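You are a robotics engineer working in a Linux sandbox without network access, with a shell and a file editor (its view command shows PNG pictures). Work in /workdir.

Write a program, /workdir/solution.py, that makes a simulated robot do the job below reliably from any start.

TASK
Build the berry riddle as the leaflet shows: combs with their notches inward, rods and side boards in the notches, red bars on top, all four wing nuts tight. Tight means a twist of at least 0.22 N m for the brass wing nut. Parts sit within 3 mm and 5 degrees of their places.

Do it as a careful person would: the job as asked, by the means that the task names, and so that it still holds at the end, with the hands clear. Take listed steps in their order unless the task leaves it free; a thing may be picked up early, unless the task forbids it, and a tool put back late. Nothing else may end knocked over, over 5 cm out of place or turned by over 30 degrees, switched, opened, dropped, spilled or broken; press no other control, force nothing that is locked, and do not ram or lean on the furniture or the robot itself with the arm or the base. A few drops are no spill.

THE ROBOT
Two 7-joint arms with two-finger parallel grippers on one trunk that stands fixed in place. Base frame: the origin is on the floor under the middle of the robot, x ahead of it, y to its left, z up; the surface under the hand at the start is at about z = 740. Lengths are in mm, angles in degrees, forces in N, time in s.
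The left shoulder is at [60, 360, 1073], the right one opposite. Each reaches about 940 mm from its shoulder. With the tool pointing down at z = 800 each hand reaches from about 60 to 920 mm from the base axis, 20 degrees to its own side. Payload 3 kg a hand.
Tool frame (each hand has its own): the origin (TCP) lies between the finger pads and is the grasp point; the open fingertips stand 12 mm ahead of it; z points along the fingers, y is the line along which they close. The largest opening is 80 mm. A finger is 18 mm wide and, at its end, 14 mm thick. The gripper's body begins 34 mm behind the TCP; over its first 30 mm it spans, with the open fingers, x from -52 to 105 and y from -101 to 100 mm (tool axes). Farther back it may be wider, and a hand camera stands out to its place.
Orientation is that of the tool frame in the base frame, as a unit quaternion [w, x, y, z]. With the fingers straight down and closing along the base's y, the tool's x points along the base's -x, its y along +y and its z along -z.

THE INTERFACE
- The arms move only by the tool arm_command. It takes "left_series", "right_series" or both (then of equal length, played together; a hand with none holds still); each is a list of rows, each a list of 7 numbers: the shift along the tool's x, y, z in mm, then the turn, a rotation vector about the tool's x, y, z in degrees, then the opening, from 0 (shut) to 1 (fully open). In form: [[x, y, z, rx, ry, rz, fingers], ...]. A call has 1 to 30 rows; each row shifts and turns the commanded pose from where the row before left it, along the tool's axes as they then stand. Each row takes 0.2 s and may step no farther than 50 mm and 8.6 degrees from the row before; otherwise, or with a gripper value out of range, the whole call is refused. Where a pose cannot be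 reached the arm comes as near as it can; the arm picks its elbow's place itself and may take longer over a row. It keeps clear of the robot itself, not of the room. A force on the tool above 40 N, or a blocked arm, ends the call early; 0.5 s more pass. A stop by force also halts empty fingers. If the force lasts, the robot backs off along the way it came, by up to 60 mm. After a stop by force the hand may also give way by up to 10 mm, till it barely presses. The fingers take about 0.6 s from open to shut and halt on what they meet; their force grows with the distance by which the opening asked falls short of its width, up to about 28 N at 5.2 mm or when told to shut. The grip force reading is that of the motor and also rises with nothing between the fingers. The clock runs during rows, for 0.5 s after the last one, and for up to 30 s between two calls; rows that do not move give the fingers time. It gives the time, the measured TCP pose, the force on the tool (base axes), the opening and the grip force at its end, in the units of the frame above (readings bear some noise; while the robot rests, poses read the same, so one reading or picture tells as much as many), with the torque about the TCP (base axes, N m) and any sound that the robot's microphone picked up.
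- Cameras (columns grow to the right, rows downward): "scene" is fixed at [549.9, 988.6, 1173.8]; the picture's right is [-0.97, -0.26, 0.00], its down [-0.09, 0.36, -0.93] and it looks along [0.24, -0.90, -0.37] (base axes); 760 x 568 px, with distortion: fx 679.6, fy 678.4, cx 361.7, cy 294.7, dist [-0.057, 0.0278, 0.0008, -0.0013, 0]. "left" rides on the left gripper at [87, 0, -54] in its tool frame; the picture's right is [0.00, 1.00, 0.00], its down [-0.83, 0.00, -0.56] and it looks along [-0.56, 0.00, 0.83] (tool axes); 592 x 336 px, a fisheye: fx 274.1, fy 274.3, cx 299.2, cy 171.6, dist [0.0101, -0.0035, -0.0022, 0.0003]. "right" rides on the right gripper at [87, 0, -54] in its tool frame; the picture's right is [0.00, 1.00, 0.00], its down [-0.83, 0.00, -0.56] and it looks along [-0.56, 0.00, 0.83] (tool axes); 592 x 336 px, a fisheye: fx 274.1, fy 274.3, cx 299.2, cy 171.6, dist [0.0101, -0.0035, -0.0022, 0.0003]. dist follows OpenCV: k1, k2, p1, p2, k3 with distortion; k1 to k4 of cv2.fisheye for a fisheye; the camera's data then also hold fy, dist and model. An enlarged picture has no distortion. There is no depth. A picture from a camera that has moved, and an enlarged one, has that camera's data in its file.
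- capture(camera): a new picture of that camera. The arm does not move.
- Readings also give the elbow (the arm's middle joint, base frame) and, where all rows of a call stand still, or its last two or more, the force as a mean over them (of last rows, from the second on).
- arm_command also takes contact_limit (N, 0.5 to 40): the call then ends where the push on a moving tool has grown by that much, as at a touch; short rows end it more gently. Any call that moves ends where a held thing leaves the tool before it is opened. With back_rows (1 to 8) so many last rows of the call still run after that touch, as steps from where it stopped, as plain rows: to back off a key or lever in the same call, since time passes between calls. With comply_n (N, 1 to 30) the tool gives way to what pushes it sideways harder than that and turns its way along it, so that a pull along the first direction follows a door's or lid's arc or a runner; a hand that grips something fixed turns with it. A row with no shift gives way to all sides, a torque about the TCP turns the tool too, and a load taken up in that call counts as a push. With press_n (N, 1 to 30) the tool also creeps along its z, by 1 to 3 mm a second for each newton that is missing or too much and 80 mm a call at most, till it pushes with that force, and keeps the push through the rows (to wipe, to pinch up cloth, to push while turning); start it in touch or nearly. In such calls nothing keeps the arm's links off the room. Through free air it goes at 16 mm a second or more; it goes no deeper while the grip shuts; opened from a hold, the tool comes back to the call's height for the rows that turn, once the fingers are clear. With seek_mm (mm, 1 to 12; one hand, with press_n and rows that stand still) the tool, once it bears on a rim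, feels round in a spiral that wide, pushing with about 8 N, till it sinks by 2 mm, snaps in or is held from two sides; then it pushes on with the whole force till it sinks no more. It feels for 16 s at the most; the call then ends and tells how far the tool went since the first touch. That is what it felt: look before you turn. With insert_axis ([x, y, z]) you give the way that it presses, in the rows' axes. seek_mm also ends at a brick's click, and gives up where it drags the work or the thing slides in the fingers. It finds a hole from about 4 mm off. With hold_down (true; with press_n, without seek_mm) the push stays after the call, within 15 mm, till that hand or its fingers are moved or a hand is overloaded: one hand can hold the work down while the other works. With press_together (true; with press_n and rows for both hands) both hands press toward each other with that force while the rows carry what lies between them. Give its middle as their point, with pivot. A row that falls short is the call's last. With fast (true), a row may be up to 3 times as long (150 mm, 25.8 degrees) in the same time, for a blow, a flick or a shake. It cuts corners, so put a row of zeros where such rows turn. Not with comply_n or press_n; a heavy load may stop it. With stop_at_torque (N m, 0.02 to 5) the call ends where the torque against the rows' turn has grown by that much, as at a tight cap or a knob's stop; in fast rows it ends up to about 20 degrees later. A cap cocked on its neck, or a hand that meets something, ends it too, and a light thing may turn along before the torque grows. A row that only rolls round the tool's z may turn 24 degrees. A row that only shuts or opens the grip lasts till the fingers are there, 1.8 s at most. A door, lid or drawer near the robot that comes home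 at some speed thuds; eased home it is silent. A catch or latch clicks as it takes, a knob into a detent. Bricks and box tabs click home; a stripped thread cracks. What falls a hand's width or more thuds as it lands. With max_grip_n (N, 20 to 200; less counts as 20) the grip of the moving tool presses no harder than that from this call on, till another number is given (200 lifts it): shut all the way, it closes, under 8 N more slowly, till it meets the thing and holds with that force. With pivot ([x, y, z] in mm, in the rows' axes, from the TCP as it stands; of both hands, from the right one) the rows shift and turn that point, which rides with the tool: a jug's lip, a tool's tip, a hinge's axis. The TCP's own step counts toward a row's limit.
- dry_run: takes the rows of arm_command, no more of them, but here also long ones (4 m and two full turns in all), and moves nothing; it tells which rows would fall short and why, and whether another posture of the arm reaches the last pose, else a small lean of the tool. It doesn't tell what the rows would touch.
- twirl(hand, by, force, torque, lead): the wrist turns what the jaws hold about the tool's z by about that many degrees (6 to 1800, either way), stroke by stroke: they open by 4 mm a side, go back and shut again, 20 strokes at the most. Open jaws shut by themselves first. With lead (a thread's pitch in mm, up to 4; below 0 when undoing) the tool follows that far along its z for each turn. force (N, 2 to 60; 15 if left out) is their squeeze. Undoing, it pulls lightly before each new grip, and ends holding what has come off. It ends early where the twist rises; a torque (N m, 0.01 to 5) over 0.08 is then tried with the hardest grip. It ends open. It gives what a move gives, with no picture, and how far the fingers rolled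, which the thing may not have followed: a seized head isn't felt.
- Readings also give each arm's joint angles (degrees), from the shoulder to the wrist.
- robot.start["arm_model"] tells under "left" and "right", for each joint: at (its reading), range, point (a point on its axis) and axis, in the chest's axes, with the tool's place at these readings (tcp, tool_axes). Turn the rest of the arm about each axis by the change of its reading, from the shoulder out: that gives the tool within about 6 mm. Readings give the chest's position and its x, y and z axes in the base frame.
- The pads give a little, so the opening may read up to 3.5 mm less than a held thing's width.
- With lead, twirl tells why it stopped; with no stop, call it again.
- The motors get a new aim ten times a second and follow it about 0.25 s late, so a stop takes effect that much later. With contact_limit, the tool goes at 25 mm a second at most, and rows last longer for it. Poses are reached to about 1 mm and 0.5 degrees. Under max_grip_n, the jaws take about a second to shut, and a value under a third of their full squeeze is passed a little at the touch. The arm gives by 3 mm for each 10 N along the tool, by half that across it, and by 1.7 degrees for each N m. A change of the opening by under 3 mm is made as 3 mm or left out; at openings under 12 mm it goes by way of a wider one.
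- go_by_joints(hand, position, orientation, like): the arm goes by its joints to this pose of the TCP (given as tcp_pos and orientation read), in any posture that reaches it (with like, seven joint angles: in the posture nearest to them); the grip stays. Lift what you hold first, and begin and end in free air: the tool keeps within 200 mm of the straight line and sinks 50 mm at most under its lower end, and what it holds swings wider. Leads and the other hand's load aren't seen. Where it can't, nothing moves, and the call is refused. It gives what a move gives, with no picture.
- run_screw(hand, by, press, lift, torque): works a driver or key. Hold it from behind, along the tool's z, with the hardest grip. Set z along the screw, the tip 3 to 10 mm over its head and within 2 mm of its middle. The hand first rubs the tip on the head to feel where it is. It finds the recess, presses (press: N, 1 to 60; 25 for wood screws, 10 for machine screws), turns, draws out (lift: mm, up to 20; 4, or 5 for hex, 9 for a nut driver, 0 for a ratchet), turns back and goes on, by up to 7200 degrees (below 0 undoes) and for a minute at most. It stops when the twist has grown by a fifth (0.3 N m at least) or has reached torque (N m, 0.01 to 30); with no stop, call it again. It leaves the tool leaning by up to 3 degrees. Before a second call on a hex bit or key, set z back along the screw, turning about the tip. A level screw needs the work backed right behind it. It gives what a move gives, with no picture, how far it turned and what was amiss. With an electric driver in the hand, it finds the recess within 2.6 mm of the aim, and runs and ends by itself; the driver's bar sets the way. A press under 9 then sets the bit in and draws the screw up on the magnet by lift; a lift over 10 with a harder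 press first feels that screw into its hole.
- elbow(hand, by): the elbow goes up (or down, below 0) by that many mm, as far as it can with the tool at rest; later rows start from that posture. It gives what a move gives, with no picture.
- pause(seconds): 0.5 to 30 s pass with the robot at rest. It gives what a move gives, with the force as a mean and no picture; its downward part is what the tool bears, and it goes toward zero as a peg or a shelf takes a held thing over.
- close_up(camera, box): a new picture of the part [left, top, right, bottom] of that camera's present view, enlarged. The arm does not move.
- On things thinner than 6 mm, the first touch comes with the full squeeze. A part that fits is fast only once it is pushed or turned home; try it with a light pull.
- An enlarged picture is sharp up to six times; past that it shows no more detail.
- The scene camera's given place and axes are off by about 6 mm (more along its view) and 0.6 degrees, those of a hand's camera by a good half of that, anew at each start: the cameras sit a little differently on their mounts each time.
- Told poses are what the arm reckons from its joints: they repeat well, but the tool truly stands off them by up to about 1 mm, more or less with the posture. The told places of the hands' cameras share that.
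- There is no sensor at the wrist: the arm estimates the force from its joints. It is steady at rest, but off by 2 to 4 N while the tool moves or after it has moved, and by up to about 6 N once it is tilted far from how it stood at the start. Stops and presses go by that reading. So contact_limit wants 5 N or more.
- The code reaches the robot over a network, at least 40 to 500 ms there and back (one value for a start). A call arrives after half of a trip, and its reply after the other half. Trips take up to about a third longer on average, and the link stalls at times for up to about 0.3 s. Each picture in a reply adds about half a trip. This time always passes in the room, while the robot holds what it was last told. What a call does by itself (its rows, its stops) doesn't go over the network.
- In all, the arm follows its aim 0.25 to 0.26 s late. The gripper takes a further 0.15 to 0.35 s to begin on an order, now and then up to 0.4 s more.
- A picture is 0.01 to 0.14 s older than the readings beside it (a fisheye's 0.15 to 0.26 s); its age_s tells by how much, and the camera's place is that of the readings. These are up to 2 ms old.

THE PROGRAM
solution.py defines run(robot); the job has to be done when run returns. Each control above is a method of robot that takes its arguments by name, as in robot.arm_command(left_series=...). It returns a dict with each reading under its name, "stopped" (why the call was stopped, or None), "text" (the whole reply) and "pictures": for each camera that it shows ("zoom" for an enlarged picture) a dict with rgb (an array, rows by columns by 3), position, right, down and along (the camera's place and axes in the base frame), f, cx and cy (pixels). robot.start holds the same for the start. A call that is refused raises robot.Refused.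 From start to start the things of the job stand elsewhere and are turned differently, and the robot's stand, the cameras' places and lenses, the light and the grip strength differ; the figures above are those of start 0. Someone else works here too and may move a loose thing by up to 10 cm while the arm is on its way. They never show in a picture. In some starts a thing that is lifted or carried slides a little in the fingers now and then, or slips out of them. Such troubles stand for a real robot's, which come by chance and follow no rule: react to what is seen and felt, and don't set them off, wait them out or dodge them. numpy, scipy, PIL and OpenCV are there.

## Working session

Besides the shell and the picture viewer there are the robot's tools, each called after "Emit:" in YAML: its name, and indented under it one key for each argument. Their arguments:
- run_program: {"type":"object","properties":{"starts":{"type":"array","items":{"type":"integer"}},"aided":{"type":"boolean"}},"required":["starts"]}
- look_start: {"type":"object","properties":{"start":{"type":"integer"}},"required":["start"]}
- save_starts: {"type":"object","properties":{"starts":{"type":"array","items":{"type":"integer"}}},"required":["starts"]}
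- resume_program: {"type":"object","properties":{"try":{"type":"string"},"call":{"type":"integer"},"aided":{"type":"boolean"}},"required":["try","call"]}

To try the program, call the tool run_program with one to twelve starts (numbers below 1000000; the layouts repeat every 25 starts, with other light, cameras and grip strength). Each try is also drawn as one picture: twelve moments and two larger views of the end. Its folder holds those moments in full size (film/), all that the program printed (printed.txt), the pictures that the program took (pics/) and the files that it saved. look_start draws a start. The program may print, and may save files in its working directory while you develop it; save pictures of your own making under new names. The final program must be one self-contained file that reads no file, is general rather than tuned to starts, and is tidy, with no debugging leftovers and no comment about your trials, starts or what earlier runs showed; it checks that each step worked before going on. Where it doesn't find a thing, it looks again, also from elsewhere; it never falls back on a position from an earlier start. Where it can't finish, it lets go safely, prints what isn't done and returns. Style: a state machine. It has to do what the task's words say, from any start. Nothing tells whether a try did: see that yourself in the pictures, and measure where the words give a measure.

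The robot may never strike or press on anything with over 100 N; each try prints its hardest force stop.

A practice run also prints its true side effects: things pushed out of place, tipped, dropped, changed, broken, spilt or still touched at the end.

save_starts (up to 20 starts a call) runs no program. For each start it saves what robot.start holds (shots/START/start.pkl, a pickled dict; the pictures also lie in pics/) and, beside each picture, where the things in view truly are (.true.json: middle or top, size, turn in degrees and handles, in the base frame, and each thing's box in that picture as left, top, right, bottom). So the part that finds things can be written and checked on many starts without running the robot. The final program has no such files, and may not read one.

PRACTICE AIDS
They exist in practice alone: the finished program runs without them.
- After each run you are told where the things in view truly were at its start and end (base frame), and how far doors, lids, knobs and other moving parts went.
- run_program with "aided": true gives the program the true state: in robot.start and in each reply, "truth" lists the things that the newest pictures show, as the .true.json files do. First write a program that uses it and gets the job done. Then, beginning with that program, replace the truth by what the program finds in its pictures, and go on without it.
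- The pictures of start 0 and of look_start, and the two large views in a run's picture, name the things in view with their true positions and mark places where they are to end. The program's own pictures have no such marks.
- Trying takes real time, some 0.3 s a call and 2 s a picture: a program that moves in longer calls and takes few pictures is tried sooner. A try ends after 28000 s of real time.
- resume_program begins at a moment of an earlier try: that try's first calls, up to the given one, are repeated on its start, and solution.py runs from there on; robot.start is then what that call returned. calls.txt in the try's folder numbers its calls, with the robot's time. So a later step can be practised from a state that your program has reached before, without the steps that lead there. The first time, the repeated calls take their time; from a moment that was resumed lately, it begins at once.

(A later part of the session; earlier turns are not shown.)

```bash
cd /workdir; cat src/50_arm.py src/60_plan.py
```

```text
# ---------------------------------------------------------------- the arms

DOWN = frame(turn=np.diag([-1.0, 1.0, -1.0]))
MOUNT = frame((86.6, 0, -53.9), rotation((0, -34.2, 0)) @ np.c_[Y, -X, Z])
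FULL_GAP = 80.0
STILL = np.zeros(6)
TRAVEL_Z = TABLE_Z + 145   # a carried part clears the studs
TRAVEL_X = 770.0           # and the leaflet


class Setback(Exception):
    """A step did not go as planned."""


class Misjudged(Setback):
    """A part lies otherwise than the plan took it to."""


def tool_pose(x, y, z, yaw=0.0, pitch=0.0):
    """Fingers down; at yaw 0 the camera is on the robot's side, and pitch raises it."""
    return flat_pose(x, y, z, yaw) @ DOWN @ spin(y=pitch)


def heading(tool):
    return math.degrees(math.atan2(-tool[0, 1], tool[1, 1]))


class Arm:
    def __init__(self, robot, name, readings, corrections):
        self.robot, self.name, self.readings, self.corrections = robot, name, readings, corrections
        self.side = 1 if name == "left" else -1
        self.lens = robot.start["pictures"][name]
        model = robot.start["arm_model"][name]
        points = np.array(model["point"])
        self.shoulder = points[0] + robot.start["chest position"]
        self.length = np.linalg.norm(points[3] - points[0]) + np.linalg.norm(points[4] - points[3])
        to_wrist = np.array(model["tool_axes"]) @ (points[4] - model["tcp"])
        self.wrist_back, self.wrist_aside = -to_wrist[2], math.hypot(*to_wrist[:2])
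        self.roll_range = model["range"][6]
        self.opening = min(1.0, self.gap / FULL_GAP)
        self.home = tool_pose(430, 430 * self.side, 1060)
        self.aim = self.pose   # the pose that the arm was last told to take
        self.least_gap = 0.0   # while the fingers hold something

    def reading(self, name):
        return self.readings[f"{self.name}_{name}"]

    @property
    def pose(self):
        w, x, y, z = self.reading("orientation")
        return frame(self.reading("tcp_pos"), Rotation.from_quat([x, y, z, w]).as_matrix())

    @property
    def gap(self):
        return self.reading("finger_gap")

    @property
    def force(self):
        return np.array(self.reading("wrist_force"))

    @property
    def twist(self):
        """The torque against a clockwise turn, seen from above."""
        return self.reading("wrist_torque")[2]

    def azimuth(self, tool):
        x, y, _ = tool[:3, 3] - self.shoulder
        return math.degrees(math.atan2(y, x))

    def roll(self, tool):
        """About how the wrist's last joint stands at a pose."""
        middle = np.mean(self.roll_range)
        return middle + wrap(self.side * (heading(tool) - self.azimuth(tool)) - middle)

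    def slack(self, tool):
        """By how much a pose is within reach, in mm or degrees of the wrist's roll."""
        axis = tool[:3, 2]
        to_shoulder = self.shoulder - (tool[:3, 3] - self.wrist_back * axis)
        stretch = np.linalg.norm(to_shoulder - self.wrist_aside * unit(to_shoulder - axis * (axis @ to_shoulder)))
        roll = self.roll(tool)
        return min(self.length - stretch, stretch - 300, roll - self.roll_range[0] - 8, self.roll_range[1] - 8 - roll)

    def path(self, start, goals, stride):
        """The steps that lead through the goals, turning the way that the wrist allows."""
        steps = []
        for goal in goals:
            swing = self.side * (self.roll(goal) - self.roll(start)) + self.azimuth(goal) - self.azimuth(start)
            lean = rotation_vector(inverse(spin(z=swing) @ start) @ goal)
            count = max(distance(start, goal) / stride, (abs(swing) + np.linalg.norm(lean)) / 8)
            if start[2, 2] < -0.9999 and np.linalg.norm(lean) < 0.5:   # a row that only rolls may be longer
                count = min(count, max(distance(start, goal) / min(stride, 1.0), abs(swing) / 23))
            count = math.ceil(count - 1e-4)
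            before = start
            for share in np.arange(1, count + 1) / max(count, 1):
                turn = rotation(Z * swing * share) @ start[:3, :3] @ rotation(lean * share)
                after = frame(start[:3, 3] + share * (goal[:3, 3] - start[:3, 3]), turn)
                steps.append(difference(before, after))
                before = after
            start = goal
        return steps

    def play(self, steps, **options):
        """Runs steps given in the tool's axes, and tells why they were stopped, if they were.

        The robot takes rows to a tenth of a millimetre, so each row makes up for the rounding of the last.
        """
        exact = self.aim
        for first in range(0, len(steps), 30):
            rows, aim = [], self.aim
            for step in steps[first:first + 30]:
                exact = exact @ offset(step)
                row = difference(aim, exact).round(1)
                aim = aim @ offset(row)
                rows.append([*map(float, row), self.opening])
            reply = self.robot.arm_command(**{f"{self.name}_series": rows}, **options)
            self.readings.update(reply)
            self.aim = aim
            if reply["stopped"] or distance(self.aim, self.pose) > 6:
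                self.aim = self.pose
            if self.gap < self.least_gap:
                self.least_gap = 0.0
                raise Setback(f"the part has slipped out of the {self.name} hand")
            if reply["stopped"]:
                return reply["stopped"]
        return None

    def go(self, *goals, gap=None, stride=45.0, rest=3, **options):
        if gap is not None:
            self.opening = gap / FULL_GAP
        return self.play(self.path(self.aim, goals, stride) + [STILL] * rest, **options)

    def travel(self, goal, gap=None, rest=3):
        """Up, across on the robot's side of the leaflet, and down to the goal."""
        height = max(TRAVEL_Z, min(self.aim[2, 3], goal[2, 3]))
        leave, reach = (at_height(pose, max(height, pose[2, 3])) for pose in (self.aim, goal))
        way = [leave, reach, goal]
        if abs(leave[1, 3] - reach[1, 3]) > 60 or abs(wrap(heading(leave) - heading(reach))) > 20:
            way[1:1] = [shift(x=min(0, TRAVEL_X - pose[0, 3])) @ pose for pose in (leave, reach)]
        if gap is not None and self.aim[2, 3] < TRAVEL_Z - 1:
            self.demand(self.go(leave, rest=0))
        self.demand(self.go(*way, gap=gap, rest=rest))
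        if distance(self.pose, goal) > 8:
            raise Setback(f"the {self.name} hand did not get where it was sent")
        if rest and distance(self.pose, self.aim) > 1.2:   # after a stop, the robot's aim is known only roughly
            self.aim = frame(self.pose[:3, 3], self.aim[:3, :3])

    def demand(self, stopped):
        if stopped:
            raise Setback(f"the {self.name} hand was stopped: {stopped}")

    def align(self, goal, tolerance, arm_length=0.0):
        """Brings the tool to a pose more closely than one move does; it shakes off friction by a hop."""
        for gain in (0.8, 0.6, 0.5, 0.4, 0.4, 0.3, 0.3, 0.3):
            miss, turn = goal[:3, 3] - self.pose[:3, 3], wrap(heading(goal) - heading(self.pose))
            if max(abs(miss @ goal[:3, 1]) + arm_length * abs(math.radians(turn)), 0.6 * np.linalg.norm(miss[:2])) < tolerance:
                break
            aim = frame(self.aim[:3, 3] + gain * miss, rotation(gain * turn * Z) @ self.aim[:3, :3])
            self.demand(self.play(self.path(self.aim, [raised(aim, 3)], 9) + self.path(raised(aim, 3), [aim], 1.6) + [STILL] * 3))

    def sink(self, by, stride, limit):
        """Goes straight down, gently; tells whether it met something on the way."""
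        return self.go(raised(self.aim, -by), stride=stride, contact_limit=limit)

    def open(self, gap):
        self.opening, self.least_gap = gap / FULL_GAP, 0.0
        self.play([STILL])

    def shut(self, width):
        """Tells whether the fingers met something of this width."""
        self.open(0)
        met = width - 4 < self.gap < width + 1.5
        self.least_gap = width - 5 if met else 0.0
        return met

    def look(self, points, margin=10, screens=()):
        """An enlarged picture of the part of the view in which the points lie."""
        local = apply(inverse(self.pose @ MOUNT @ self.corrections[self.name]), points)
        angle = np.arctan2(np.hypot(local[:, 0], local[:, 1]), local[:, 2])
        pixels = [self.lens["cx"], self.lens["cy"]] + self.lens["f"] * angle[:, None] * unit(local[:, :2])
        size = np.array(self.lens["rgb"].shape[1::-1])
        half = np.maximum(80, np.ptp(pixels, axis=0) / 2 + margin)
        middle = (pixels.min(0) + pixels.max(0)) / 2
        corners = np.r_[np.clip(middle - half, 0, size - 30), np.clip(middle + half, 30, size)]
        reply = self.robot.close_up(camera=self.name, box=[int(value) for value in corners])
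        view = View(reply["pictures"]["zoom"], self.corrections, self.name, screens)
        view.tool = view.told @ inverse(MOUNT)
        view.screens.append((np.concatenate([HAND[:2], finger_boxes(self.gap)]) + [[-1.5], [1.5]], view.tool))
        return view


# ---------------------------------------------------------------- planning

@dataclasses.dataclass
class Grip:
    width: float        # between the pads
    heights: tuple      # of the TCP over the pivot
    offsets: tuple      # of the TCP from the part's middle toward the camera; the first is the best
    pitches: tuple = (0,)
    turns: tuple = (0,)
    cost: float = 0.0   # a grip that costs is only for moving a part on the table
    rolls: tuple = (0,)  # of the part, when it lies right for this grip
    pivot: float = 0.0  # the height in the part's frame about which it is rolled

    def ways(self):
        return itertools.product([self], self.rolls, (0, 180), self.turns, self.offsets, self.pitches, self.heights)

    def grasp(self, roll, turn, off, pitch, height):
        """The tool in the part's frame. A pitched tool keeps its pads over the same point, and its tips as high."""
        sin, cos = math.sin(math.radians(pitch)), math.cos(math.radians(pitch))
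        tool = tool_pose(8 * sin - off, 0, height - 12.2 * (1 - cos) + 6 * abs(sin), 0, pitch)
        return shift(z=self.pivot) @ spin(x=-roll) @ spin(z=turn) @ tool


STRAY_OFFSETS = (45, 55, 35, 65, 20, 0, -20, -45, -65, 80)
GRIPS = {
    COMB: [Grip(24, (15, 20.5), (34, 25.5, 42.5, 51, 17, 0, -17, -34, -42.5, -51, 59.5, 76, -76), (0, 12, -10)),
           Grip(20, (5, 10), STRAY_OFFSETS, (0, -10, 12), cost=25, rolls=(90, -90), pivot=10),
           Grip(24, (5, 10), STRAY_OFFSETS, (0, -10, 12), cost=25, rolls=(180,), pivot=10)],
    BAR: [Grip(24, (17, 20.5), (34, 25, 42, 12, 0, 50, -12, -25, -36, -45, 60, 78, -60, -78), (0, 12, -10)),
          Grip(26, (5, 10, 16), STRAY_OFFSETS, (0, -10, 12), cost=25, rolls=(90, -90), pivot=13),
          Grip(24, (6, 16), STRAY_OFFSETS, (0, -10, 12), cost=25, pivot=13)],
    ROD: [Grip(12, (8.2,), (38, 30, 46, 22, 54, 62, 76, 90), (0, -10)),
          Grip(12, (8.2, 10.2), STRAY_OFFSETS, (0, -10, 12), cost=25)],
    BOARD: [Grip(8, (33.5, 37), (38, 30, 46, 22, 54, 12, 0, 70, 85)),
            Grip(38, (7, 9.2, 11), STRAY_OFFSETS, (0, -10, 12), cost=25, rolls=(90, -90), pivot=19),
            Grip(8, (15, 21), STRAY_OFFSETS, (0, -10, 12), cost=25, rolls=(0, 180), pivot=19)],
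    NUT: [Grip(16.5, (13.6,), (0,), (0, -10, 12, -15, 30, 44), (0, -22, 22)),
          Grip(35.8, (18,), (0,), (0, -15, 25, 44), (90,), cost=25),
          Grip(35.8, (5.5, 7.2, 8.8), (0,), (0, -15, -24, 25, 40, 48), (90,), cost=25,
               rolls=(60, -60, 90, -90, 122, -122, 150, -150, 180), pivot=15)],
}
WALL_GRIP = Grip(14, (BASE_TOP - 3,), (0, -8, -16, 5), (0, -6, -12, 15))
ORDER = (COMB, ROD, BOARD, BAR, NUT)
ENTRY = {COMB: STUD_TOP - BASE_TOP, BAR: STUD_TOP - BASE_TOP - COMB_HEIGHT, ROD: COMB_HEIGHT - NOTCH_FLOOR,
         BOARD: COMB_HEIGHT - NOTCH_FLOOR, NUT: STUD_TOP - BASE_TOP - COMB_HEIGHT - BAR_HEIGHT}
WAYS_ROUND = {COMB: (0,), BAR: (0, 180), ROD: (0, 180), BOARD: (0, 180), NUT: tuple(range(0, 360, 30))}
RELEASE_GAP = 8.0
LEAST_ROOM = 1.2


@dataclasses.dataclass(eq=False)
class Seat:
    shape: Shape
    place: np.ndarray   # in the base's frame
    part: Part = None
    tight: bool = False


def make_seats():
    """The places of the parts, in the order of the leaflet. Every other rod goes first, to leave the fingers room."""
    floor, top = BASE_TOP + NOTCH_FLOOR, BASE_TOP + COMB_HEIGHT
    return ([Seat(COMB, flat_pose(STUD_X * s, 0, BASE_TOP, 90 * s)) for s in (-1, 1)]
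            + [Seat(ROD, shift(0, y, floor + ROD_RADIUS)) for y in ROD_NOTCHES[::2] + ROD_NOTCHES[1::2]]
            + [Seat(BOARD, shift(0, y, floor)) for y in BOARD_NOTCHES]
            + [Seat(BAR, flat_pose(STUD_X * s, 0, top, 90 * s)) for s in (-1, 1)]
            + [Seat(NUT, shift(x, y, top + BAR_HEIGHT)) for x, y in STUD_PLACES])


@dataclasses.dataclass
class Move:
    """How a part gets to a seat, or to a place on the table."""
    cost: float
    arm: Arm
    part: Part
    grasp: np.ndarray   # the tool in the part's frame
    grip: Grip
    gap: float          # of the open fingers
    roll: float = 0.0   # with which the part is set down
    goal: np.ndarray = None
    seat: Seat = None
    short: float = 0.0  # how far above its seat the part has to be let go
    onward: "Move" = None  # the move of the other hand, which takes the part over

    @property
    def tool(self):
        """Where the hand takes hold. The fingers shut level, and square a part that leans."""
        return unrolled(self.part.pose @ self.grasp)

    @property
    def lifted(self):
        """Where the hand has the part clear of everything, even if it slopes."""
        return at_height(self.tool, TRAVEL_Z + 130 * abs(self.part.pose[2, 0]))


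class Room:
    """How far the hand, at some pose, stays from a set of points and from the table."""

    def __init__(self, tool, points):
        points = apply(inverse(tool), points[points[:, 2] > tool[2, 3] - 22])
        x, y, z = np.abs(points.T)
        self.beside_fingers = points[(x < 18) & (y < 70)]
        self.body = box_distance(points[(points[:, 2] < -26) & (x < 115) & (y < 112)], HAND).min(initial=8)
        if min(apply(tool, corners(HAND))[:, 2].min() - 8, apply(tool, [[5, 0, 12.2], [-5, 0, 12.2]])[:, 2].min()) < TABLE_Z + 0.5:
            self.body = -1

    def at(self, gap):
        return min(self.body, box_distance(self.beside_fingers, finger_boxes(gap)).min(initial=8))


def centred(held, grasp):
    """A part's pose in the tool's frame once the fingers have pushed it to their middle and squared it."""
    miss = difference(grasp, inverse(held))
    return inverse(grasp @ offset(miss * [1, 0, 1, 0, 1, 0]))


def around(points, pose, radius):
    return points[np.linalg.norm(points[:, :2] - pose[:2, 3], axis=1) < radius]


def apart(a, b):
    return box_distance(apply(inverse(a.pose), b.points), a.shape.boxes).min()


class Bench:
    """What is known of the table, and the planning of moves on it."""

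    def __init__(self, arms):
< truncated lines 318-349 >
... seat):
        self.loose.remove(part)
        seat.part = part

    def place_of(self, seat, like=None):
        """Where a seat is now, turned the way round that is most like a pose. Rods and boards go by the combs."""
        pose = self.base.pose @ seat.place
        position, yaw = pose[:3, 3], yaw_of(pose)
        if seat.shape in (ROD, BOARD):
            notches = [apply(comb.part.pose @ inverse(comb.place) @ seat.place, [np.sign(comb.place[0, 3]) * STUD_X, 0, 0])
                       for comb in self.seats[:2]]
            position[:2], yaw = np.mean(notches, axis=0)[:2], math.degrees(math.atan2(*(notches[1] - notches[0])[1::-1]))
        way = 0 if like is None else min(WAYS_ROUND[seat.shape], key=lambda way: abs(wrap(yaw + way - yaw_of(like))))
        return flat_pose(*position, yaw + way)

    def open_combs(self):
        """The combs on the base, as long as no bar covers them."""
        covered = any(seat.part for seat in self.seats if seat.shape is BAR)
        return [seat.part for seat in self.seats[:2] if seat.part and not covered]

    def open_seats(self):
        """The seats of the leaflet's steps so far, but for those that a later part covers."""
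        filled = {seat.shape for seat in self.seats if seat.part}
        due = [seat.shape for seat in self.next_seats()]
        shapes = [shape for shape, cover in ((COMB, ROD), (ROD, BAR), (BOARD, BAR), (BAR, NUT)) if cover not in filled]
        return [seat for seat in self.seats if seat.shape in shapes and (seat.shape in filled or seat.shape in due)]

    def take_in(self, survey):
        clutter = survey.clutter(self.parts)
        self.free = survey.table & ~clutter & ~survey.leaflet
        wall = survey.leaflet & ~ndimage.binary_erosion(survey.leaflet)
        self.fixed = np.concatenate([GRID[clutter] + CLUTTER_HEIGHT * Z]
                                    + [GRID[wall][::3] + height * Z for height in range(10, 200, 20)])

    def next_seats(self):
        """The empty seats of the leaflet's present step."""
        empty = [seat for seat in self.seats if not seat.part]
        return [seat for seat in empty if seat.shape is empty[0].shape][:1 if empty and empty[0].shape is ROD else None]

    def missing(self):
        """How many of the parts of each shape are not accounted for."""
        lacking = collections.Counter(seat.shape for seat in self.seats if not seat.part)
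        return lacking - collections.Counter(part.shape for part in self.loose)

    def built_before(self, shape):
        """The riddle on its site, as it will be when the parts of this shape are due."""
        return [Part(BASE, self.site)] + [Part(seat.shape, self.site @ seat.place) for seat in self.seats
                                          if ORDER.index(seat.shape) < ORDER.index(shape)]

    def picks(self, part, points):
        """The ways to take hold of a part, the best first."""
        own, points, found = part.points, around(points, part.pose, 260), []
        grips = [grip for grip in GRIPS[part.shape] if part.astray or not grip.cost or part.shape is NUT]
        for grip, roll, flip, turn, off, pitch, height in (way for grip in grips for way in grip.ways()):
            if abs(wrap(roll_of(part.pose) - roll)) > (50 if roll == 0 or part.shape is not NUT else 20):
                continue
            move = Move(0, None, part, grip.grasp(roll, flip + turn, off, pitch, height), grip, 0, roll)
            tool, lifted = move.tool, move.lifted
            slacks = [min(arm.slack(tool), arm.slack(lifted)) for arm in self.arms]
            if max(slacks) < 4 or (pitch and Room(tool, own).body < 3):
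                continue
            room, width = Room(tool, points), grip.width + 36 * abs((part.pose @ move.grasp)[2, 1])
            space, margin = max((min(room.at(width + 2 * margin), margin), margin) for margin in (1.5, 2, 3, 4.5, 6))
            if space < LEAST_ROOM:
                continue
            cost = (grip.cost + 0.25 * abs(off - grip.offsets[0]) + 0.6 * abs(pitch) + 0.4 * abs(turn - grip.turns[0])
                    + abs(height - grip.heights[0]) + 40 / space + width - grip.width)
            found += [dataclasses.replace(move, cost=cost + 60 / slack, arm=arm, gap=width + 2 * margin)
                      for arm, slack in zip(self.arms, slacks) if slack >= 4]
        return sorted(found, key=lambda move: move.cost)

    def put(self, move, goal, points, seat=None):
        """The move with this goal, if the hand can get there."""
        shape, tool = move.part.shape, goal @ move.grasp
        slack = min(move.arm.slack(tool), move.arm.slack(at_height(tool, TRAVEL_Z + 45)))
        if slack < 4:
            return None
        cost = move.cost + 60 / slack + abs(move.arm.roll(tool) - move.arm.roll(move.tool)) / 40
        for short in (0, 11.5, 13) if seat and shape is ROD else (0,):
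            space = Room(raised(tool, short), points).at(move.grip.width + RELEASE_GAP)
            if space >= LEAST_ROOM:
                return dataclasses.replace(move, cost=cost + 10 / space + 3 * short, goal=goal, seat=seat, short=short)
        return None

    def suits(self, move, seat, tool):
        """Whether the grasp allows the work at the seat."""
        if move.grip.cost:
            return False
        if seat.shape is NUT:
            return tool[2, 2] < -0.95 and move.arm.slack(tool_pose(*tool[:2, 3], TRAVEL_Z)) > 15
        return abs(move.grasp[0, 3]) < 56

    def into(self, picks, seat, base, points):
        """The best of the picks by which the part can be put into a seat."""
        best = None
        for move in picks:
            if best and move.cost > best.cost:
                break
            for way in WAYS_ROUND[seat.shape]:
                goal = base @ seat.place @ spin(z=way)
                option = self.suits(move, seat, goal @ move.grasp) and self.put(move, goal, points, seat)
                if option and (not best or option.cost < best.cost):
                    best = option
        return best

    def plan_build(self, seats):
        """The best direct move of a loose part into one of these seats."""
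        moves = []
        for part in self.loose:
            if part.shape is seats[0].shape:
                points = self.points(self.others(part))
                picks = self.picks(part, points)
                moves += [self.into(picks, seat, self.base.pose, points) for seat in seats]
        return min(filter(None, moves), key=lambda move: move.cost, default=None)

    def serves(self, part, seat, others):
        """Whether a part can be taken from where it lies to a seat, when its turn has come."""
        later = [other for other in others if ORDER.index(other.shape) >= ORDER.index(part.shape)]
        points = self.points(self.built_before(part.shape) + later)
        return self.into(self.picks(part, points)[:30], seat, self.site, points) is not None

    def hinders(self, part, others):
        """Whether a part would keep the hand from one of the others that is due before it."""
        for other in others:
            if ORDER.index(other.shape) < ORDER.index(part.shape) and len(around(other.points, part.pose, 150)):
                rest = [each for each in others if each is not other]
                if apart(part, other) < 45 and not self.picks(other, self.points(rest + [part])):
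                    return True
        return False

    def free_spots(self, part, keep_clear):
        """Poses on the table with room round them, first the roomy ones that are near and not at the table's edge."""
        shape, free = part.shape, self.free.copy()
        for other in [*self.others(part), *keep_clear]:
            if other.shape is BASE:
                cv2.fillConvexPoly(free.view(np.uint8), cv2.convexHull(np.c_[cells(other.points)[::-1]].astype(np.int32)), 0)
            free[cells(other.points)] = False
        space, edge = ndimage.distance_transform_edt(free) * CELL, GRID[self.free, 0].min()
        outline, spots = shape.skin[shape.skin[:, 2] < shape.skin[:, 2].min() + 4][::3], []
        for place in GRID[::5, ::6][space[::5, ::6] > 20]:
            for yaw in range(0, 180, 30 if shape is NUT else 90):
                pose = flat_pose(*place[:2], TABLE_Z + ROD_RADIUS * (shape is ROD), yaw)
                points = apply(pose, outline)
                least = space[cells(points)].min()
                if least > 15 and distance(pose, part.pose) > 25:
                    way = distance(pose, part.pose) + 0.5 * distance(pose, self.site)
                    spots.append((way + 6 * max(0, 40 - least) + 50 * max(0, 25 - least) + 3 * max(0, edge + 90 - place[0]), pose))
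        return [pose for _, pose in sorted(spots, key=lambda spot: spot[0])]

    def plan_park(self, part, seat=None, keep_clear=(), picks=None):
        """A move to a free place on the table; if a seat is given, to one from which the part can go there."""
        shape, points = part.shape, self.points(self.others(part))
        picks, loose = self.picks(part, points) if picks is None else picks, [other for other in self.loose if other is not part]
        picks = [move for arm in self.arms for move in [move for move in picks if move.arm is arm][:6]]
        stretch = 0 if shape is NUT else 60
        builders = [arm for arm in self.arms if not seat or arm.slack(tool_pose(*(self.site @ seat.place)[:2, 3], TRAVEL_Z)) > -stretch]
        tried, effort = [], 0
        for place in self.free_spots(part, keep_clear) if picks else []:
            tool = tool_pose(*place[:3, 3])
            if (not any(arm.slack(tool) > -stretch for arm in builders) or not any(move.arm.slack(tool) > -stretch for move in picks)
                    or shape is not NUT and any(alike(place, other) for other in tried[-300:])):
                continue
            tried.append(place)
            near = around(points, place, 215)
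            moves = [self.put(move, shape.lying(place @ spin(z=way), move.roll), near) for move in picks for way in (0, 180)]
            move = min(filter(None, moves), key=lambda move: move.cost, default=None)
            if move:
                parked, effort = Part(shape, shape.lying(move.goal, 0)), effort + (1 if shape is NUT else 5)
                if not seat or move.roll or self.serves(parked, seat, loose) and not self.hinders(parked, loose):
                    return move
            if effort > 400:
                break
        return None

    def plan_righting(self, part):
        """A toppled nut is turned by the wrist as far as the table allows; a longer part takes both hands."""
        picks = [move for move in self.picks(part, self.points(self.others(part))) if move.roll]
        if part.shape is not NUT:
            return next(filter(None, map(self.plan_hand_over, picks[:12])), None)
        roll, turned = roll_of(part.pose), []
        for move, turn in itertools.product(picks, (100, 90, 82, 74, 66)):
            rest = roll - np.clip(roll, -turn, turn)
            if Room(NUT.lying(part.pose, rest) @ move.grasp, np.zeros((0, 3))).body > 0:
                turned.append(dataclasses.replace(move, roll=rest, cost=move.cost + 2 * abs(rest)))
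        return self.plan_park(part, picks=sorted(turned, key=lambda move: move.cost))

    def plan_hand_over(self, move):
        """The other hand takes the far end, from a quarter turn nearer to the part's top, and sets it down."""
        taker = next(arm for arm in self.arms if arm is not move.arm)
        roll, turn = move.roll - math.copysign(90, move.roll), 0 if move.grasp[0, 0] > 0 else 180
        grip = next(grip for grip in GRIPS[move.part.shape] if roll in grip.rolls)
        for off in (45, 55, 65):
            grasp = grip.grasp(roll, turn, off, 0, grip.heights[0])
            if box_distance(apply(inverse(grasp) @ move.grasp, skin(HAND, 10)), HAND).min() > 7:
                onward = self.plan_park(move.part, picks=[Move(0, taker, move.part, grasp, grip, grip.width + 16, roll)])
                return onward and dataclasses.replace(move, onward=onward)
        return None

    def seats_by_need(self, part):
        """The empty seats of this part's kind, first those that the fewest of the other loose parts can go to."""
        rest = [other for other in self.loose if other is not part and other.shape is part.shape]
        seats = [seat for seat in self.seats if seat.shape is part.shape and not seat.part]
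        if part.shape is not NUT:
            return seats[:1]
        return sorted(seats, key=lambda seat: sum(self.serves(other, seat, []) for other in rest))

    def base_sweep(self, site):
        """The base along its way to a site; it turns toward the end, when it has left its neighbours."""
        start, way = self.base.pose, []
        for share in np.linspace(0, 1, 13):
            turn = wrap(yaw_of(site) - yaw_of(start)) * share ** 2
            way.append(Part(BASE, flat_pose(*(start[:2, 3] + share * (site[:2, 3] - start[:2, 3])), start[2, 3], yaw_of(start) + turn)))
        return way

    def in_the_way(self, site):
        """The loose parts that the base would touch on its way to a site, and whether it would touch the rack."""
        outline = np.array([box(-130, 130, -96, 96, -20, 100)])
        backs = [inverse(base.pose) for base in self.base_sweep(site)]

        def touched(points):
            gaps = [box_distance(apply(back, points), outline).min(initial=99) for back in backs]
            return min(gaps) < min(6.0, gaps[0] - 1.0) or gaps[0] < -4

        return [part for part in self.loose if touched(part.points)], touched(self.fixed)

    def choose_site(self):
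        """Near the table's edge, in the middle, where each arm reaches the studs on its side."""
        x = GRID[self.free & (np.abs(GRID[..., 1]) < 150), 0].min() + 96 + 13
        yaw = 90 + 180 * round((yaw_of(self.base.pose) - 90) / 180)

        def trouble(site):
            parts, rack = self.in_the_way(site)
            return 100 * rack + 3 * len(parts) + abs(site[1, 3]) / 30

        self.site = min((flat_pose(x, y, TABLE_Z, yaw) for y in range(-50, 51, 5)), key=trouble)

    def plan_drag(self):
        """A hold on the base's near wall."""
        points, moves = self.points(self.loose), []
        wall = -89 * np.sign(self.base.pose[0, 1])
        for arm, (_, _, flip, _, off, pitch, height) in itertools.product(self.arms, WALL_GRIP.ways()):
            grasp = shift(y=wall) @ spin(z=flip) @ tool_pose(-off, 0, height, 0, pitch)
            tools = [pose @ grasp for pose in (self.base.pose, self.site, raised(self.base.pose, TRAVEL_Z - TABLE_Z))]
            slack = min(arm.slack(tool) for tool in tools)
            space = min(Room(tools[0], points).at(28), Room(tools[0], self.base.points).body)
            if slack > 2 and space > 3:
                moves.append(Move(abs(off) / 4 + abs(pitch) / 2 + 60 / slack + 20 / space, arm, self.base, grasp, WALL_GRIP, 28, goal=self.site))
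        return min(moves, key=lambda move: move.cost, default=None)
```

```bash
cd /workdir; sed -n 124,162p src/60_plan.py; cat src/30_vision.py
```

```text
class Bench:
    """What is known of the table, and the planning of moves on it."""

    def __init__(self, arms):
        self.arms, self.seats = arms, make_seats()
        self.base, self.loose = None, []
        self.site = None               # where the base is to stand while the riddle is built
        self.free = None               # the cells on which nothing fixed stands
        self.fixed = np.zeros((0, 3))  # points of the rack and the leaflet

    @property
    def built(self):
        return [self.base] + [seat.part for seat in self.seats if seat.part]

    @property
    def parts(self):
        return self.built + self.loose

    def others(self, part):
        return [other for other in self.parts if other is not part]

    def neighbours(self, parts):
        return [other for other in self.loose if other not in parts and any(apart(part, other) < 40 for part in parts)]

    def solids(self, but=None):
        return [other.solid for other in self.others(but)]

    def points(self, parts):
        return np.concatenate([self.fixed] + [part.points for part in parts])

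    def set_base(self, pose):
        change, self.base.pose = pose @ inverse(self.base.pose), pose
        for part in self.built[1:]:
            part.pose = change @ part.pose

    def build_in(self, part, seat):
        self.loose.remove(part)
        seat.part = part

# ---------------------------------------------------------------- fitting shapes to pictures

TABLE_TINT = np.array([-2.8, -11.0])


class View:
    """An enlarged (pinhole) picture, with the correction of its camera's told place."""

    def __init__(self, picture, corrections, hand, screens=()):
        u, _, vt = np.linalg.svd(np.c_[picture["right"], picture["down"], picture["along"]])
        self.told = frame(picture["position"], u @ vt)
        self.corrections, self.hand, self.screens = corrections, hand, list(screens)
        self.f, self.centre = picture["f"], np.array([picture["cx"], picture["cy"]]) - 0.5
        self.rgb = np.ascontiguousarray(picture["rgb"], np.uint8)
        self.size = np.array(self.rgb.shape[1::-1])
        self.lab = cv2.cvtColor(cv2.GaussianBlur(self.rgb.astype(np.float32) / 255, (0, 0), 0.7), cv2.COLOR_RGB2Lab)

    @property
    def pose(self):
        return self.told @ self.corrections[self.hand]

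    def colours(self):
        """The pixels of each of the colours on the table, balanced by the table's own blue."""
        light, tint = self.lab[..., 0], self.lab[..., 1:]
        blue = (tint[..., 0] < 3) & (tint[..., 1] < 1) & (light > 15)
        if blue.mean() > 0.1:
            cast = np.median(tint[blue], axis=0) - TABLE_TINT
            tint = tint - cast * np.minimum(light / np.median(light[blue]), 1)[..., None] * 0.8
        a, b = tint[..., 0], tint[..., 1]
        hue, chroma = np.degrees(np.arctan2(b, a)), np.hypot(a, b)
        return {"table": (b < -1.5) & (a < 5),
                "brass": (b > 3) & (hue > 60),
                "wood": (hue > 66) & (hue < 112) & (chroma > 15),
                "brown": (hue > 20) & (hue < 75) & (a > 1.5) & (chroma < 28) & (light < 58),
                "red": (np.abs(hue) < 43) & (a > 20),
                "bright": (chroma > 13) & (b > 3),
                "white": (chroma < 20) & (b > 0) & (light > 55)}

    def project(self, points, camera=None):
        """Pixels and depths of points."""
        local = apply(inverse(self.pose if camera is None else camera), points)
        depth = np.maximum(local[:, 2], 1e-3)
        return self.centre + self.f * local[:, :2] / depth[:, None], local[:, 2]

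    def sees(self, points, others=(), border=4):
        pixels, depth = self.project(points)
        seen = (depth > 12) & ((pixels > border) & (pixels < self.size - 1 - border)).all(1)
        for boxes, pose in [*others, *self.screens]:
            if seen.any():
                back = inverse(pose)
                eye, local = apply(back, self.pose[:3, 3]), apply(back, points[seen])
                if rays_blocked(eye, local, np.array([[boxes[:, 0].min(0), boxes[:, 1].max(0)]])).any():
                    seen[seen] = ~rays_blocked(eye, local, boxes)
        return seen


def sample(image, pixels):
    flat = pixels.reshape(len(pixels), -1, 2).astype(np.float32)
    values = cv2.remap(image, flat, None, cv2.INTER_LINEAR, borderMode=cv2.BORDER_REPLICATE)
    return values.reshape(pixels.shape[:-1] + image.shape[2:])


class Scan:
    """How strong the picture's edges are across each visible edge point of a shape."""

    def __init__(self, view, shape, pose, others):
        self.view, self.shape = view, shape
        points, tangents, outward = shape.outline(apply(inverse(pose), view.pose[:3, 3]))
        seen = view.sees(apply(pose, points), others)
        points, tangents, outward = points[seen], tangents[seen], outward[seen]
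        pixels, _ = view.project(apply(pose, points))
        along = view.project(apply(pose, points + 0.1 * tangents))[0] - pixels
        away = view.project(apply(pose, points + 0.1 * outward))[0] - pixels
        normals = unit(along)[:, ::-1] * [1, -1]
        normals *= np.where((normals * away).sum(1) < 0, -1, 1)[:, None]
        cells = np.c_[pixels // 2.5, np.round(np.abs(normals[:, 0]) * 2)]
        keep = np.unique(cells, axis=0, return_index=True)[1] if len(cells) else np.zeros(0, int)
        rim = keep[outward[keep].any(1)]
        if len(rim):  # A crease that runs right beside the outline cannot be told from it.
            apart = pixels[keep, None] - pixels[rim]
            beside = ((np.abs((apart * normals[rim]).sum(2)) < 3) & (np.linalg.norm(apart, axis=2) < 25)
                      & (np.abs(normals[keep] @ normals[rim].T) > 0.99))
            keep = keep[outward[keep].any(1) | ~beside.any(1)]
        self.points, self.pixels, self.normals = points[keep], pixels[keep], normals[keep]
        self.on_outline = outward[keep].any(1)

    def moved(self, pose, camera=None):
        """How far each point lies across its edge, in pixels, with the shape at this pose."""
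        return ((self.view.project(apply(pose, self.points), camera)[0] - self.pixels) * self.normals).sum(1)

    def slopes(self, pose):
        return np.stack([(self.moved(pose @ offset(step)) - self.moved(pose)) / 0.02 for step in 0.02 * np.eye(6)], 1)

    def strengths(self, reach):
        """Colour change at each whole pixel from -reach to reach across the edges."""
        across = np.arange(-reach - 1, reach + 2)[None, :, None, None] * self.normals[:, None, None]
        along = np.array([-1.5, 0, 1.5])[None, None, :, None] * (self.normals[:, ::-1] * [1, -1])[:, None, None]
        colours = sample(self.view.lab, self.pixels[:, None, None] + across + along).mean(2)
        return np.linalg.norm((colours[:, 2:] - colours[:, :-2]) * [0.6, 1, 1], axis=2)

    def trust(self, reach):
        """An edge of the outline counts for little unless the part's colour lies within it."""
        if self.shape is BASE or not self.shape.colour:
            return np.ones((len(self.pixels), 2 * reach + 1), np.float32)
        within = self.pixels[:, None] + (np.arange(-reach, reach + 1) - 2.0)[None, :, None] * self.normals[:, None]
        share = sample(self.view.colours[self.shape.colour].view(np.uint8) * 255, within) / 255
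        return np.where(self.on_outline[:, None], 0.25 + 0.75 * share, 1.0).astype(np.float32)

    def peaks(self, reach):
        """The place and the weight of the likeliest edge within reach of each point."""
        strength = self.strengths(reach + 1)
        left, middle, right = strength[:, :-2], strength[:, 1:-1], strength[:, 2:]
        place = np.arange(-reach, reach + 1) + 0.5 * (right - left) / np.maximum(2 * middle - left - right, 1e-3)
        clear = ((middle >= left) & (middle > right) & (middle > 1.5)) * middle ** 2 / (middle ** 2 + 25) * self.trust(reach)
        best = np.argmax(clear * np.sqrt(middle) * np.exp(-np.clip(place / reach, -9, 9) ** 2), axis=1)
        rows = np.arange(len(best))
        return np.clip(place[rows, best], -reach - 1, reach + 1), clear[rows, best]


@dataclasses.dataclass
class Fit:
    pose: np.ndarray
    support: float = 0.0   # the share of the visible edge points that the pictures bear out
    points: int = 0        # and their number


def scans_of(views, shape, pose, others):
    return [scan for scan in (Scan(view, shape, pose, others) for view in views) if len(scan.points)]


def search(views, shape, pose, reach, others=()):
    """The pose within reach (mm and degrees, in the shape's axes) whose edges lie best on the pictures'."""
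    scans = scans_of(views, shape, pose, others)
    if not scans:
        return pose
    slopes = [scan.slopes(pose) * reach for scan in scans]
    half = int(np.clip(np.percentile(np.abs(np.concatenate(slopes)).sum(1), 90), 5, 70))
    strength = np.concatenate([scan.strengths(half) for scan in scans])
    strength *= strength >= ndimage.maximum_filter1d(strength, 3, axis=1)
    strength = strength ** 2 / (strength ** 2 + 64) * np.concatenate([scan.trust(half) for scan in scans])
    slopes, random = np.concatenate(slopes), np.random.default_rng(0)
    # The few points that tell of some direction (the ends of a rod, say) count for more.
    weights = (slopes @ np.linalg.inv(slopes.T @ slopes + 100 * np.eye(6)) * slopes).sum(1)
    weights = np.minimum(weights / max(weights.mean(), 1e-9), 12) + 0.5
    chance = np.minimum(300 * weights / weights.sum(), 1)
    thin = random.random(len(chance)) < chance
    strength, slopes, weights = strength[thin], slopes[thin].astype(np.float32), (weights / chance)[thin]
    rows, weights = np.arange(len(slopes), dtype=np.int32) * (2 * half + 1), np.float32(weights / weights.sum())
    trials = random.uniform(-1, 1, (2500, 6))
    trials[0] = 0
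    for width in (0.12, 0.06, 0.03, 0.015):
        blur = np.maximum(0.9, 0.7 * width * np.linalg.norm(slopes, axis=1))[:, None]
        score = strength.copy()
        for step in range(1, min(half, int(2 * np.percentile(blur, 90)) + 1) + 1):
            fade = np.exp(-0.5 * (step / blur) ** 2)
            score[:, step:] = np.maximum(score[:, step:], strength[:, :-step] * fade)
            score[:, :-step] = np.maximum(score[:, :-step], strength[:, step:] * fade)
        score[:, [0, -1]] = score.mean(1, keepdims=True)
        places = np.clip(trials.astype(np.float32) @ slopes.T + half + 0.5, 0, 2 * half).astype(np.int32)
        total = score.ravel()[places + rows] @ weights - 0.004 * (trials ** 2 * (np.array(reach) > 0)).sum(1)
        best = trials[np.argsort(-total)[:30]]
        leaps = np.repeat(best[:5], 100, 0)
        leaps[np.arange(500), random.integers(0, 6, 500) * (np.arange(500) % 2)] = random.uniform(-1, 1, 500)
        trials = np.concatenate([best, leaps, np.repeat(best, 30, 0) + random.normal(0, width, (900, 6))])
    return pose @ offset(best[0] * reach)


def robust(misses, scale):
    return 1 / (1 + (misses / scale) ** 2) ** 2


def refine(views, shape, pose, prior, sigma, others=()):
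    """Least squares on the nearest edges; sigma tells how far the pose may stray from the prior.

    A seventh unknown takes up the fraction of a pixel by which blur widens or narrows the outline.
    """
    stiffness = 1 / np.maximum(np.r_[sigma, 0.5], 1e-4) ** 2
    result = Fit(pose)
    for reach, scale in ((4, 2.5), (3, 1.5), (2, 1.0)):
        scans = scans_of(views, shape, pose, others)
        if not scans:
            return Fit(pose)
        slopes = np.concatenate([np.c_[scan.slopes(pose), scan.on_outline] for scan in scans])
        places, weights = (np.concatenate(column) for column in zip(*(scan.peaks(reach) for scan in scans)))
        strayed, step = np.r_[-difference(pose, prior), 0], np.zeros(7)
        for _ in range(5):
            weighted = slopes.T * weights * robust(places - slopes @ step, scale)
            step = np.linalg.solve(weighted @ slopes + np.diag(stiffness), weighted @ places - stiffness * strayed)
        pose = pose @ offset(step[:6])
        hits = (np.abs(places - slopes @ step) < 1.2) & (weights > 0.2)
        result = Fit(pose, float(hits.mean()), int(hits.sum()))
    return result


def fit(views, shape, guess, reach, sigma=None, others=()):
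    """Refines the guess, and the best pose that a search round it gives; the better of the two."""
    reach = np.array(reach, float)
    near, far = (refine(views, shape, pose, guess, reach if sigma is None else sigma, others)
                 for pose in (guess, search(views, shape, guess, reach, others)))
    return near if near.support > far.support and near.points > 0.8 * far.points else far


def calibrate_camera(views, shape, start, fits):
    """Finds how a hand's camera truly sits, from a thing on the table seen with the hand turned several ways.

    The unknowns are the camera's correction, the thing's place and a small error of the arm in each view.
    It gives the thing's pose and the largest of those errors.
    """
    corrections, hand = views[0].corrections, views[0].hand
    sigma = np.r_[[5] * 3, [0.7] * 3, 100, 100, 0.5, 100, ([0.25] * 3 + [0.03] * 3) * len(views)]
    values = np.r_[difference(np.eye(4), corrections[hand]), np.zeros(len(sigma) - 6)]

    def poses(values, index):
        return (shift(*values[6:9]) @ start @ spin(z=values[9]),
                views[index].told @ offset(values[10 + 6 * index:][:6]) @ offset(values[:6]))

    in_camera = [inverse(view.pose) @ found.pose for view, found in zip(views, fits)]
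    for reach, scales in ((3, (30, 10, 4, 2)), (3, (2, 1.5)), (2, (1, 1))):
        scans = [Scan(view, shape, view.pose @ pose, ()) for view, pose in zip(views, in_camera)]
        peaks = [scan.peaks(reach) for scan in scans]
        for scale in scales:
            information, pull = np.diag(1 / sigma ** 2), -values / sigma ** 2
            for index, (scan, (places, weights)) in enumerate(zip(scans, peaks)):
                now = scan.moved(*poses(values, index))
                used = np.r_[:10, 10 + 6 * index + np.arange(6)]
                slopes = np.stack([(scan.moved(*poses(values + step, index)) - now) / 0.01
                                   for step in 0.01 * np.eye(len(values))[used]], 1)
                weighted = slopes.T * weights * robust(places - now, scale)
                information[np.ix_(used, used)] += weighted @ slopes
                pull[used] += weighted @ (places - now)
            values = values + np.linalg.solve(information, pull)
        in_camera = [inverse(camera) @ pose for pose, camera in (poses(values, index) for index in range(len(views)))]
    corrections[hand] = offset(values[:6])
    return poses(values, 0)[0], np.abs(values[10:].reshape(-1, 6)[:, :3]).max()
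```

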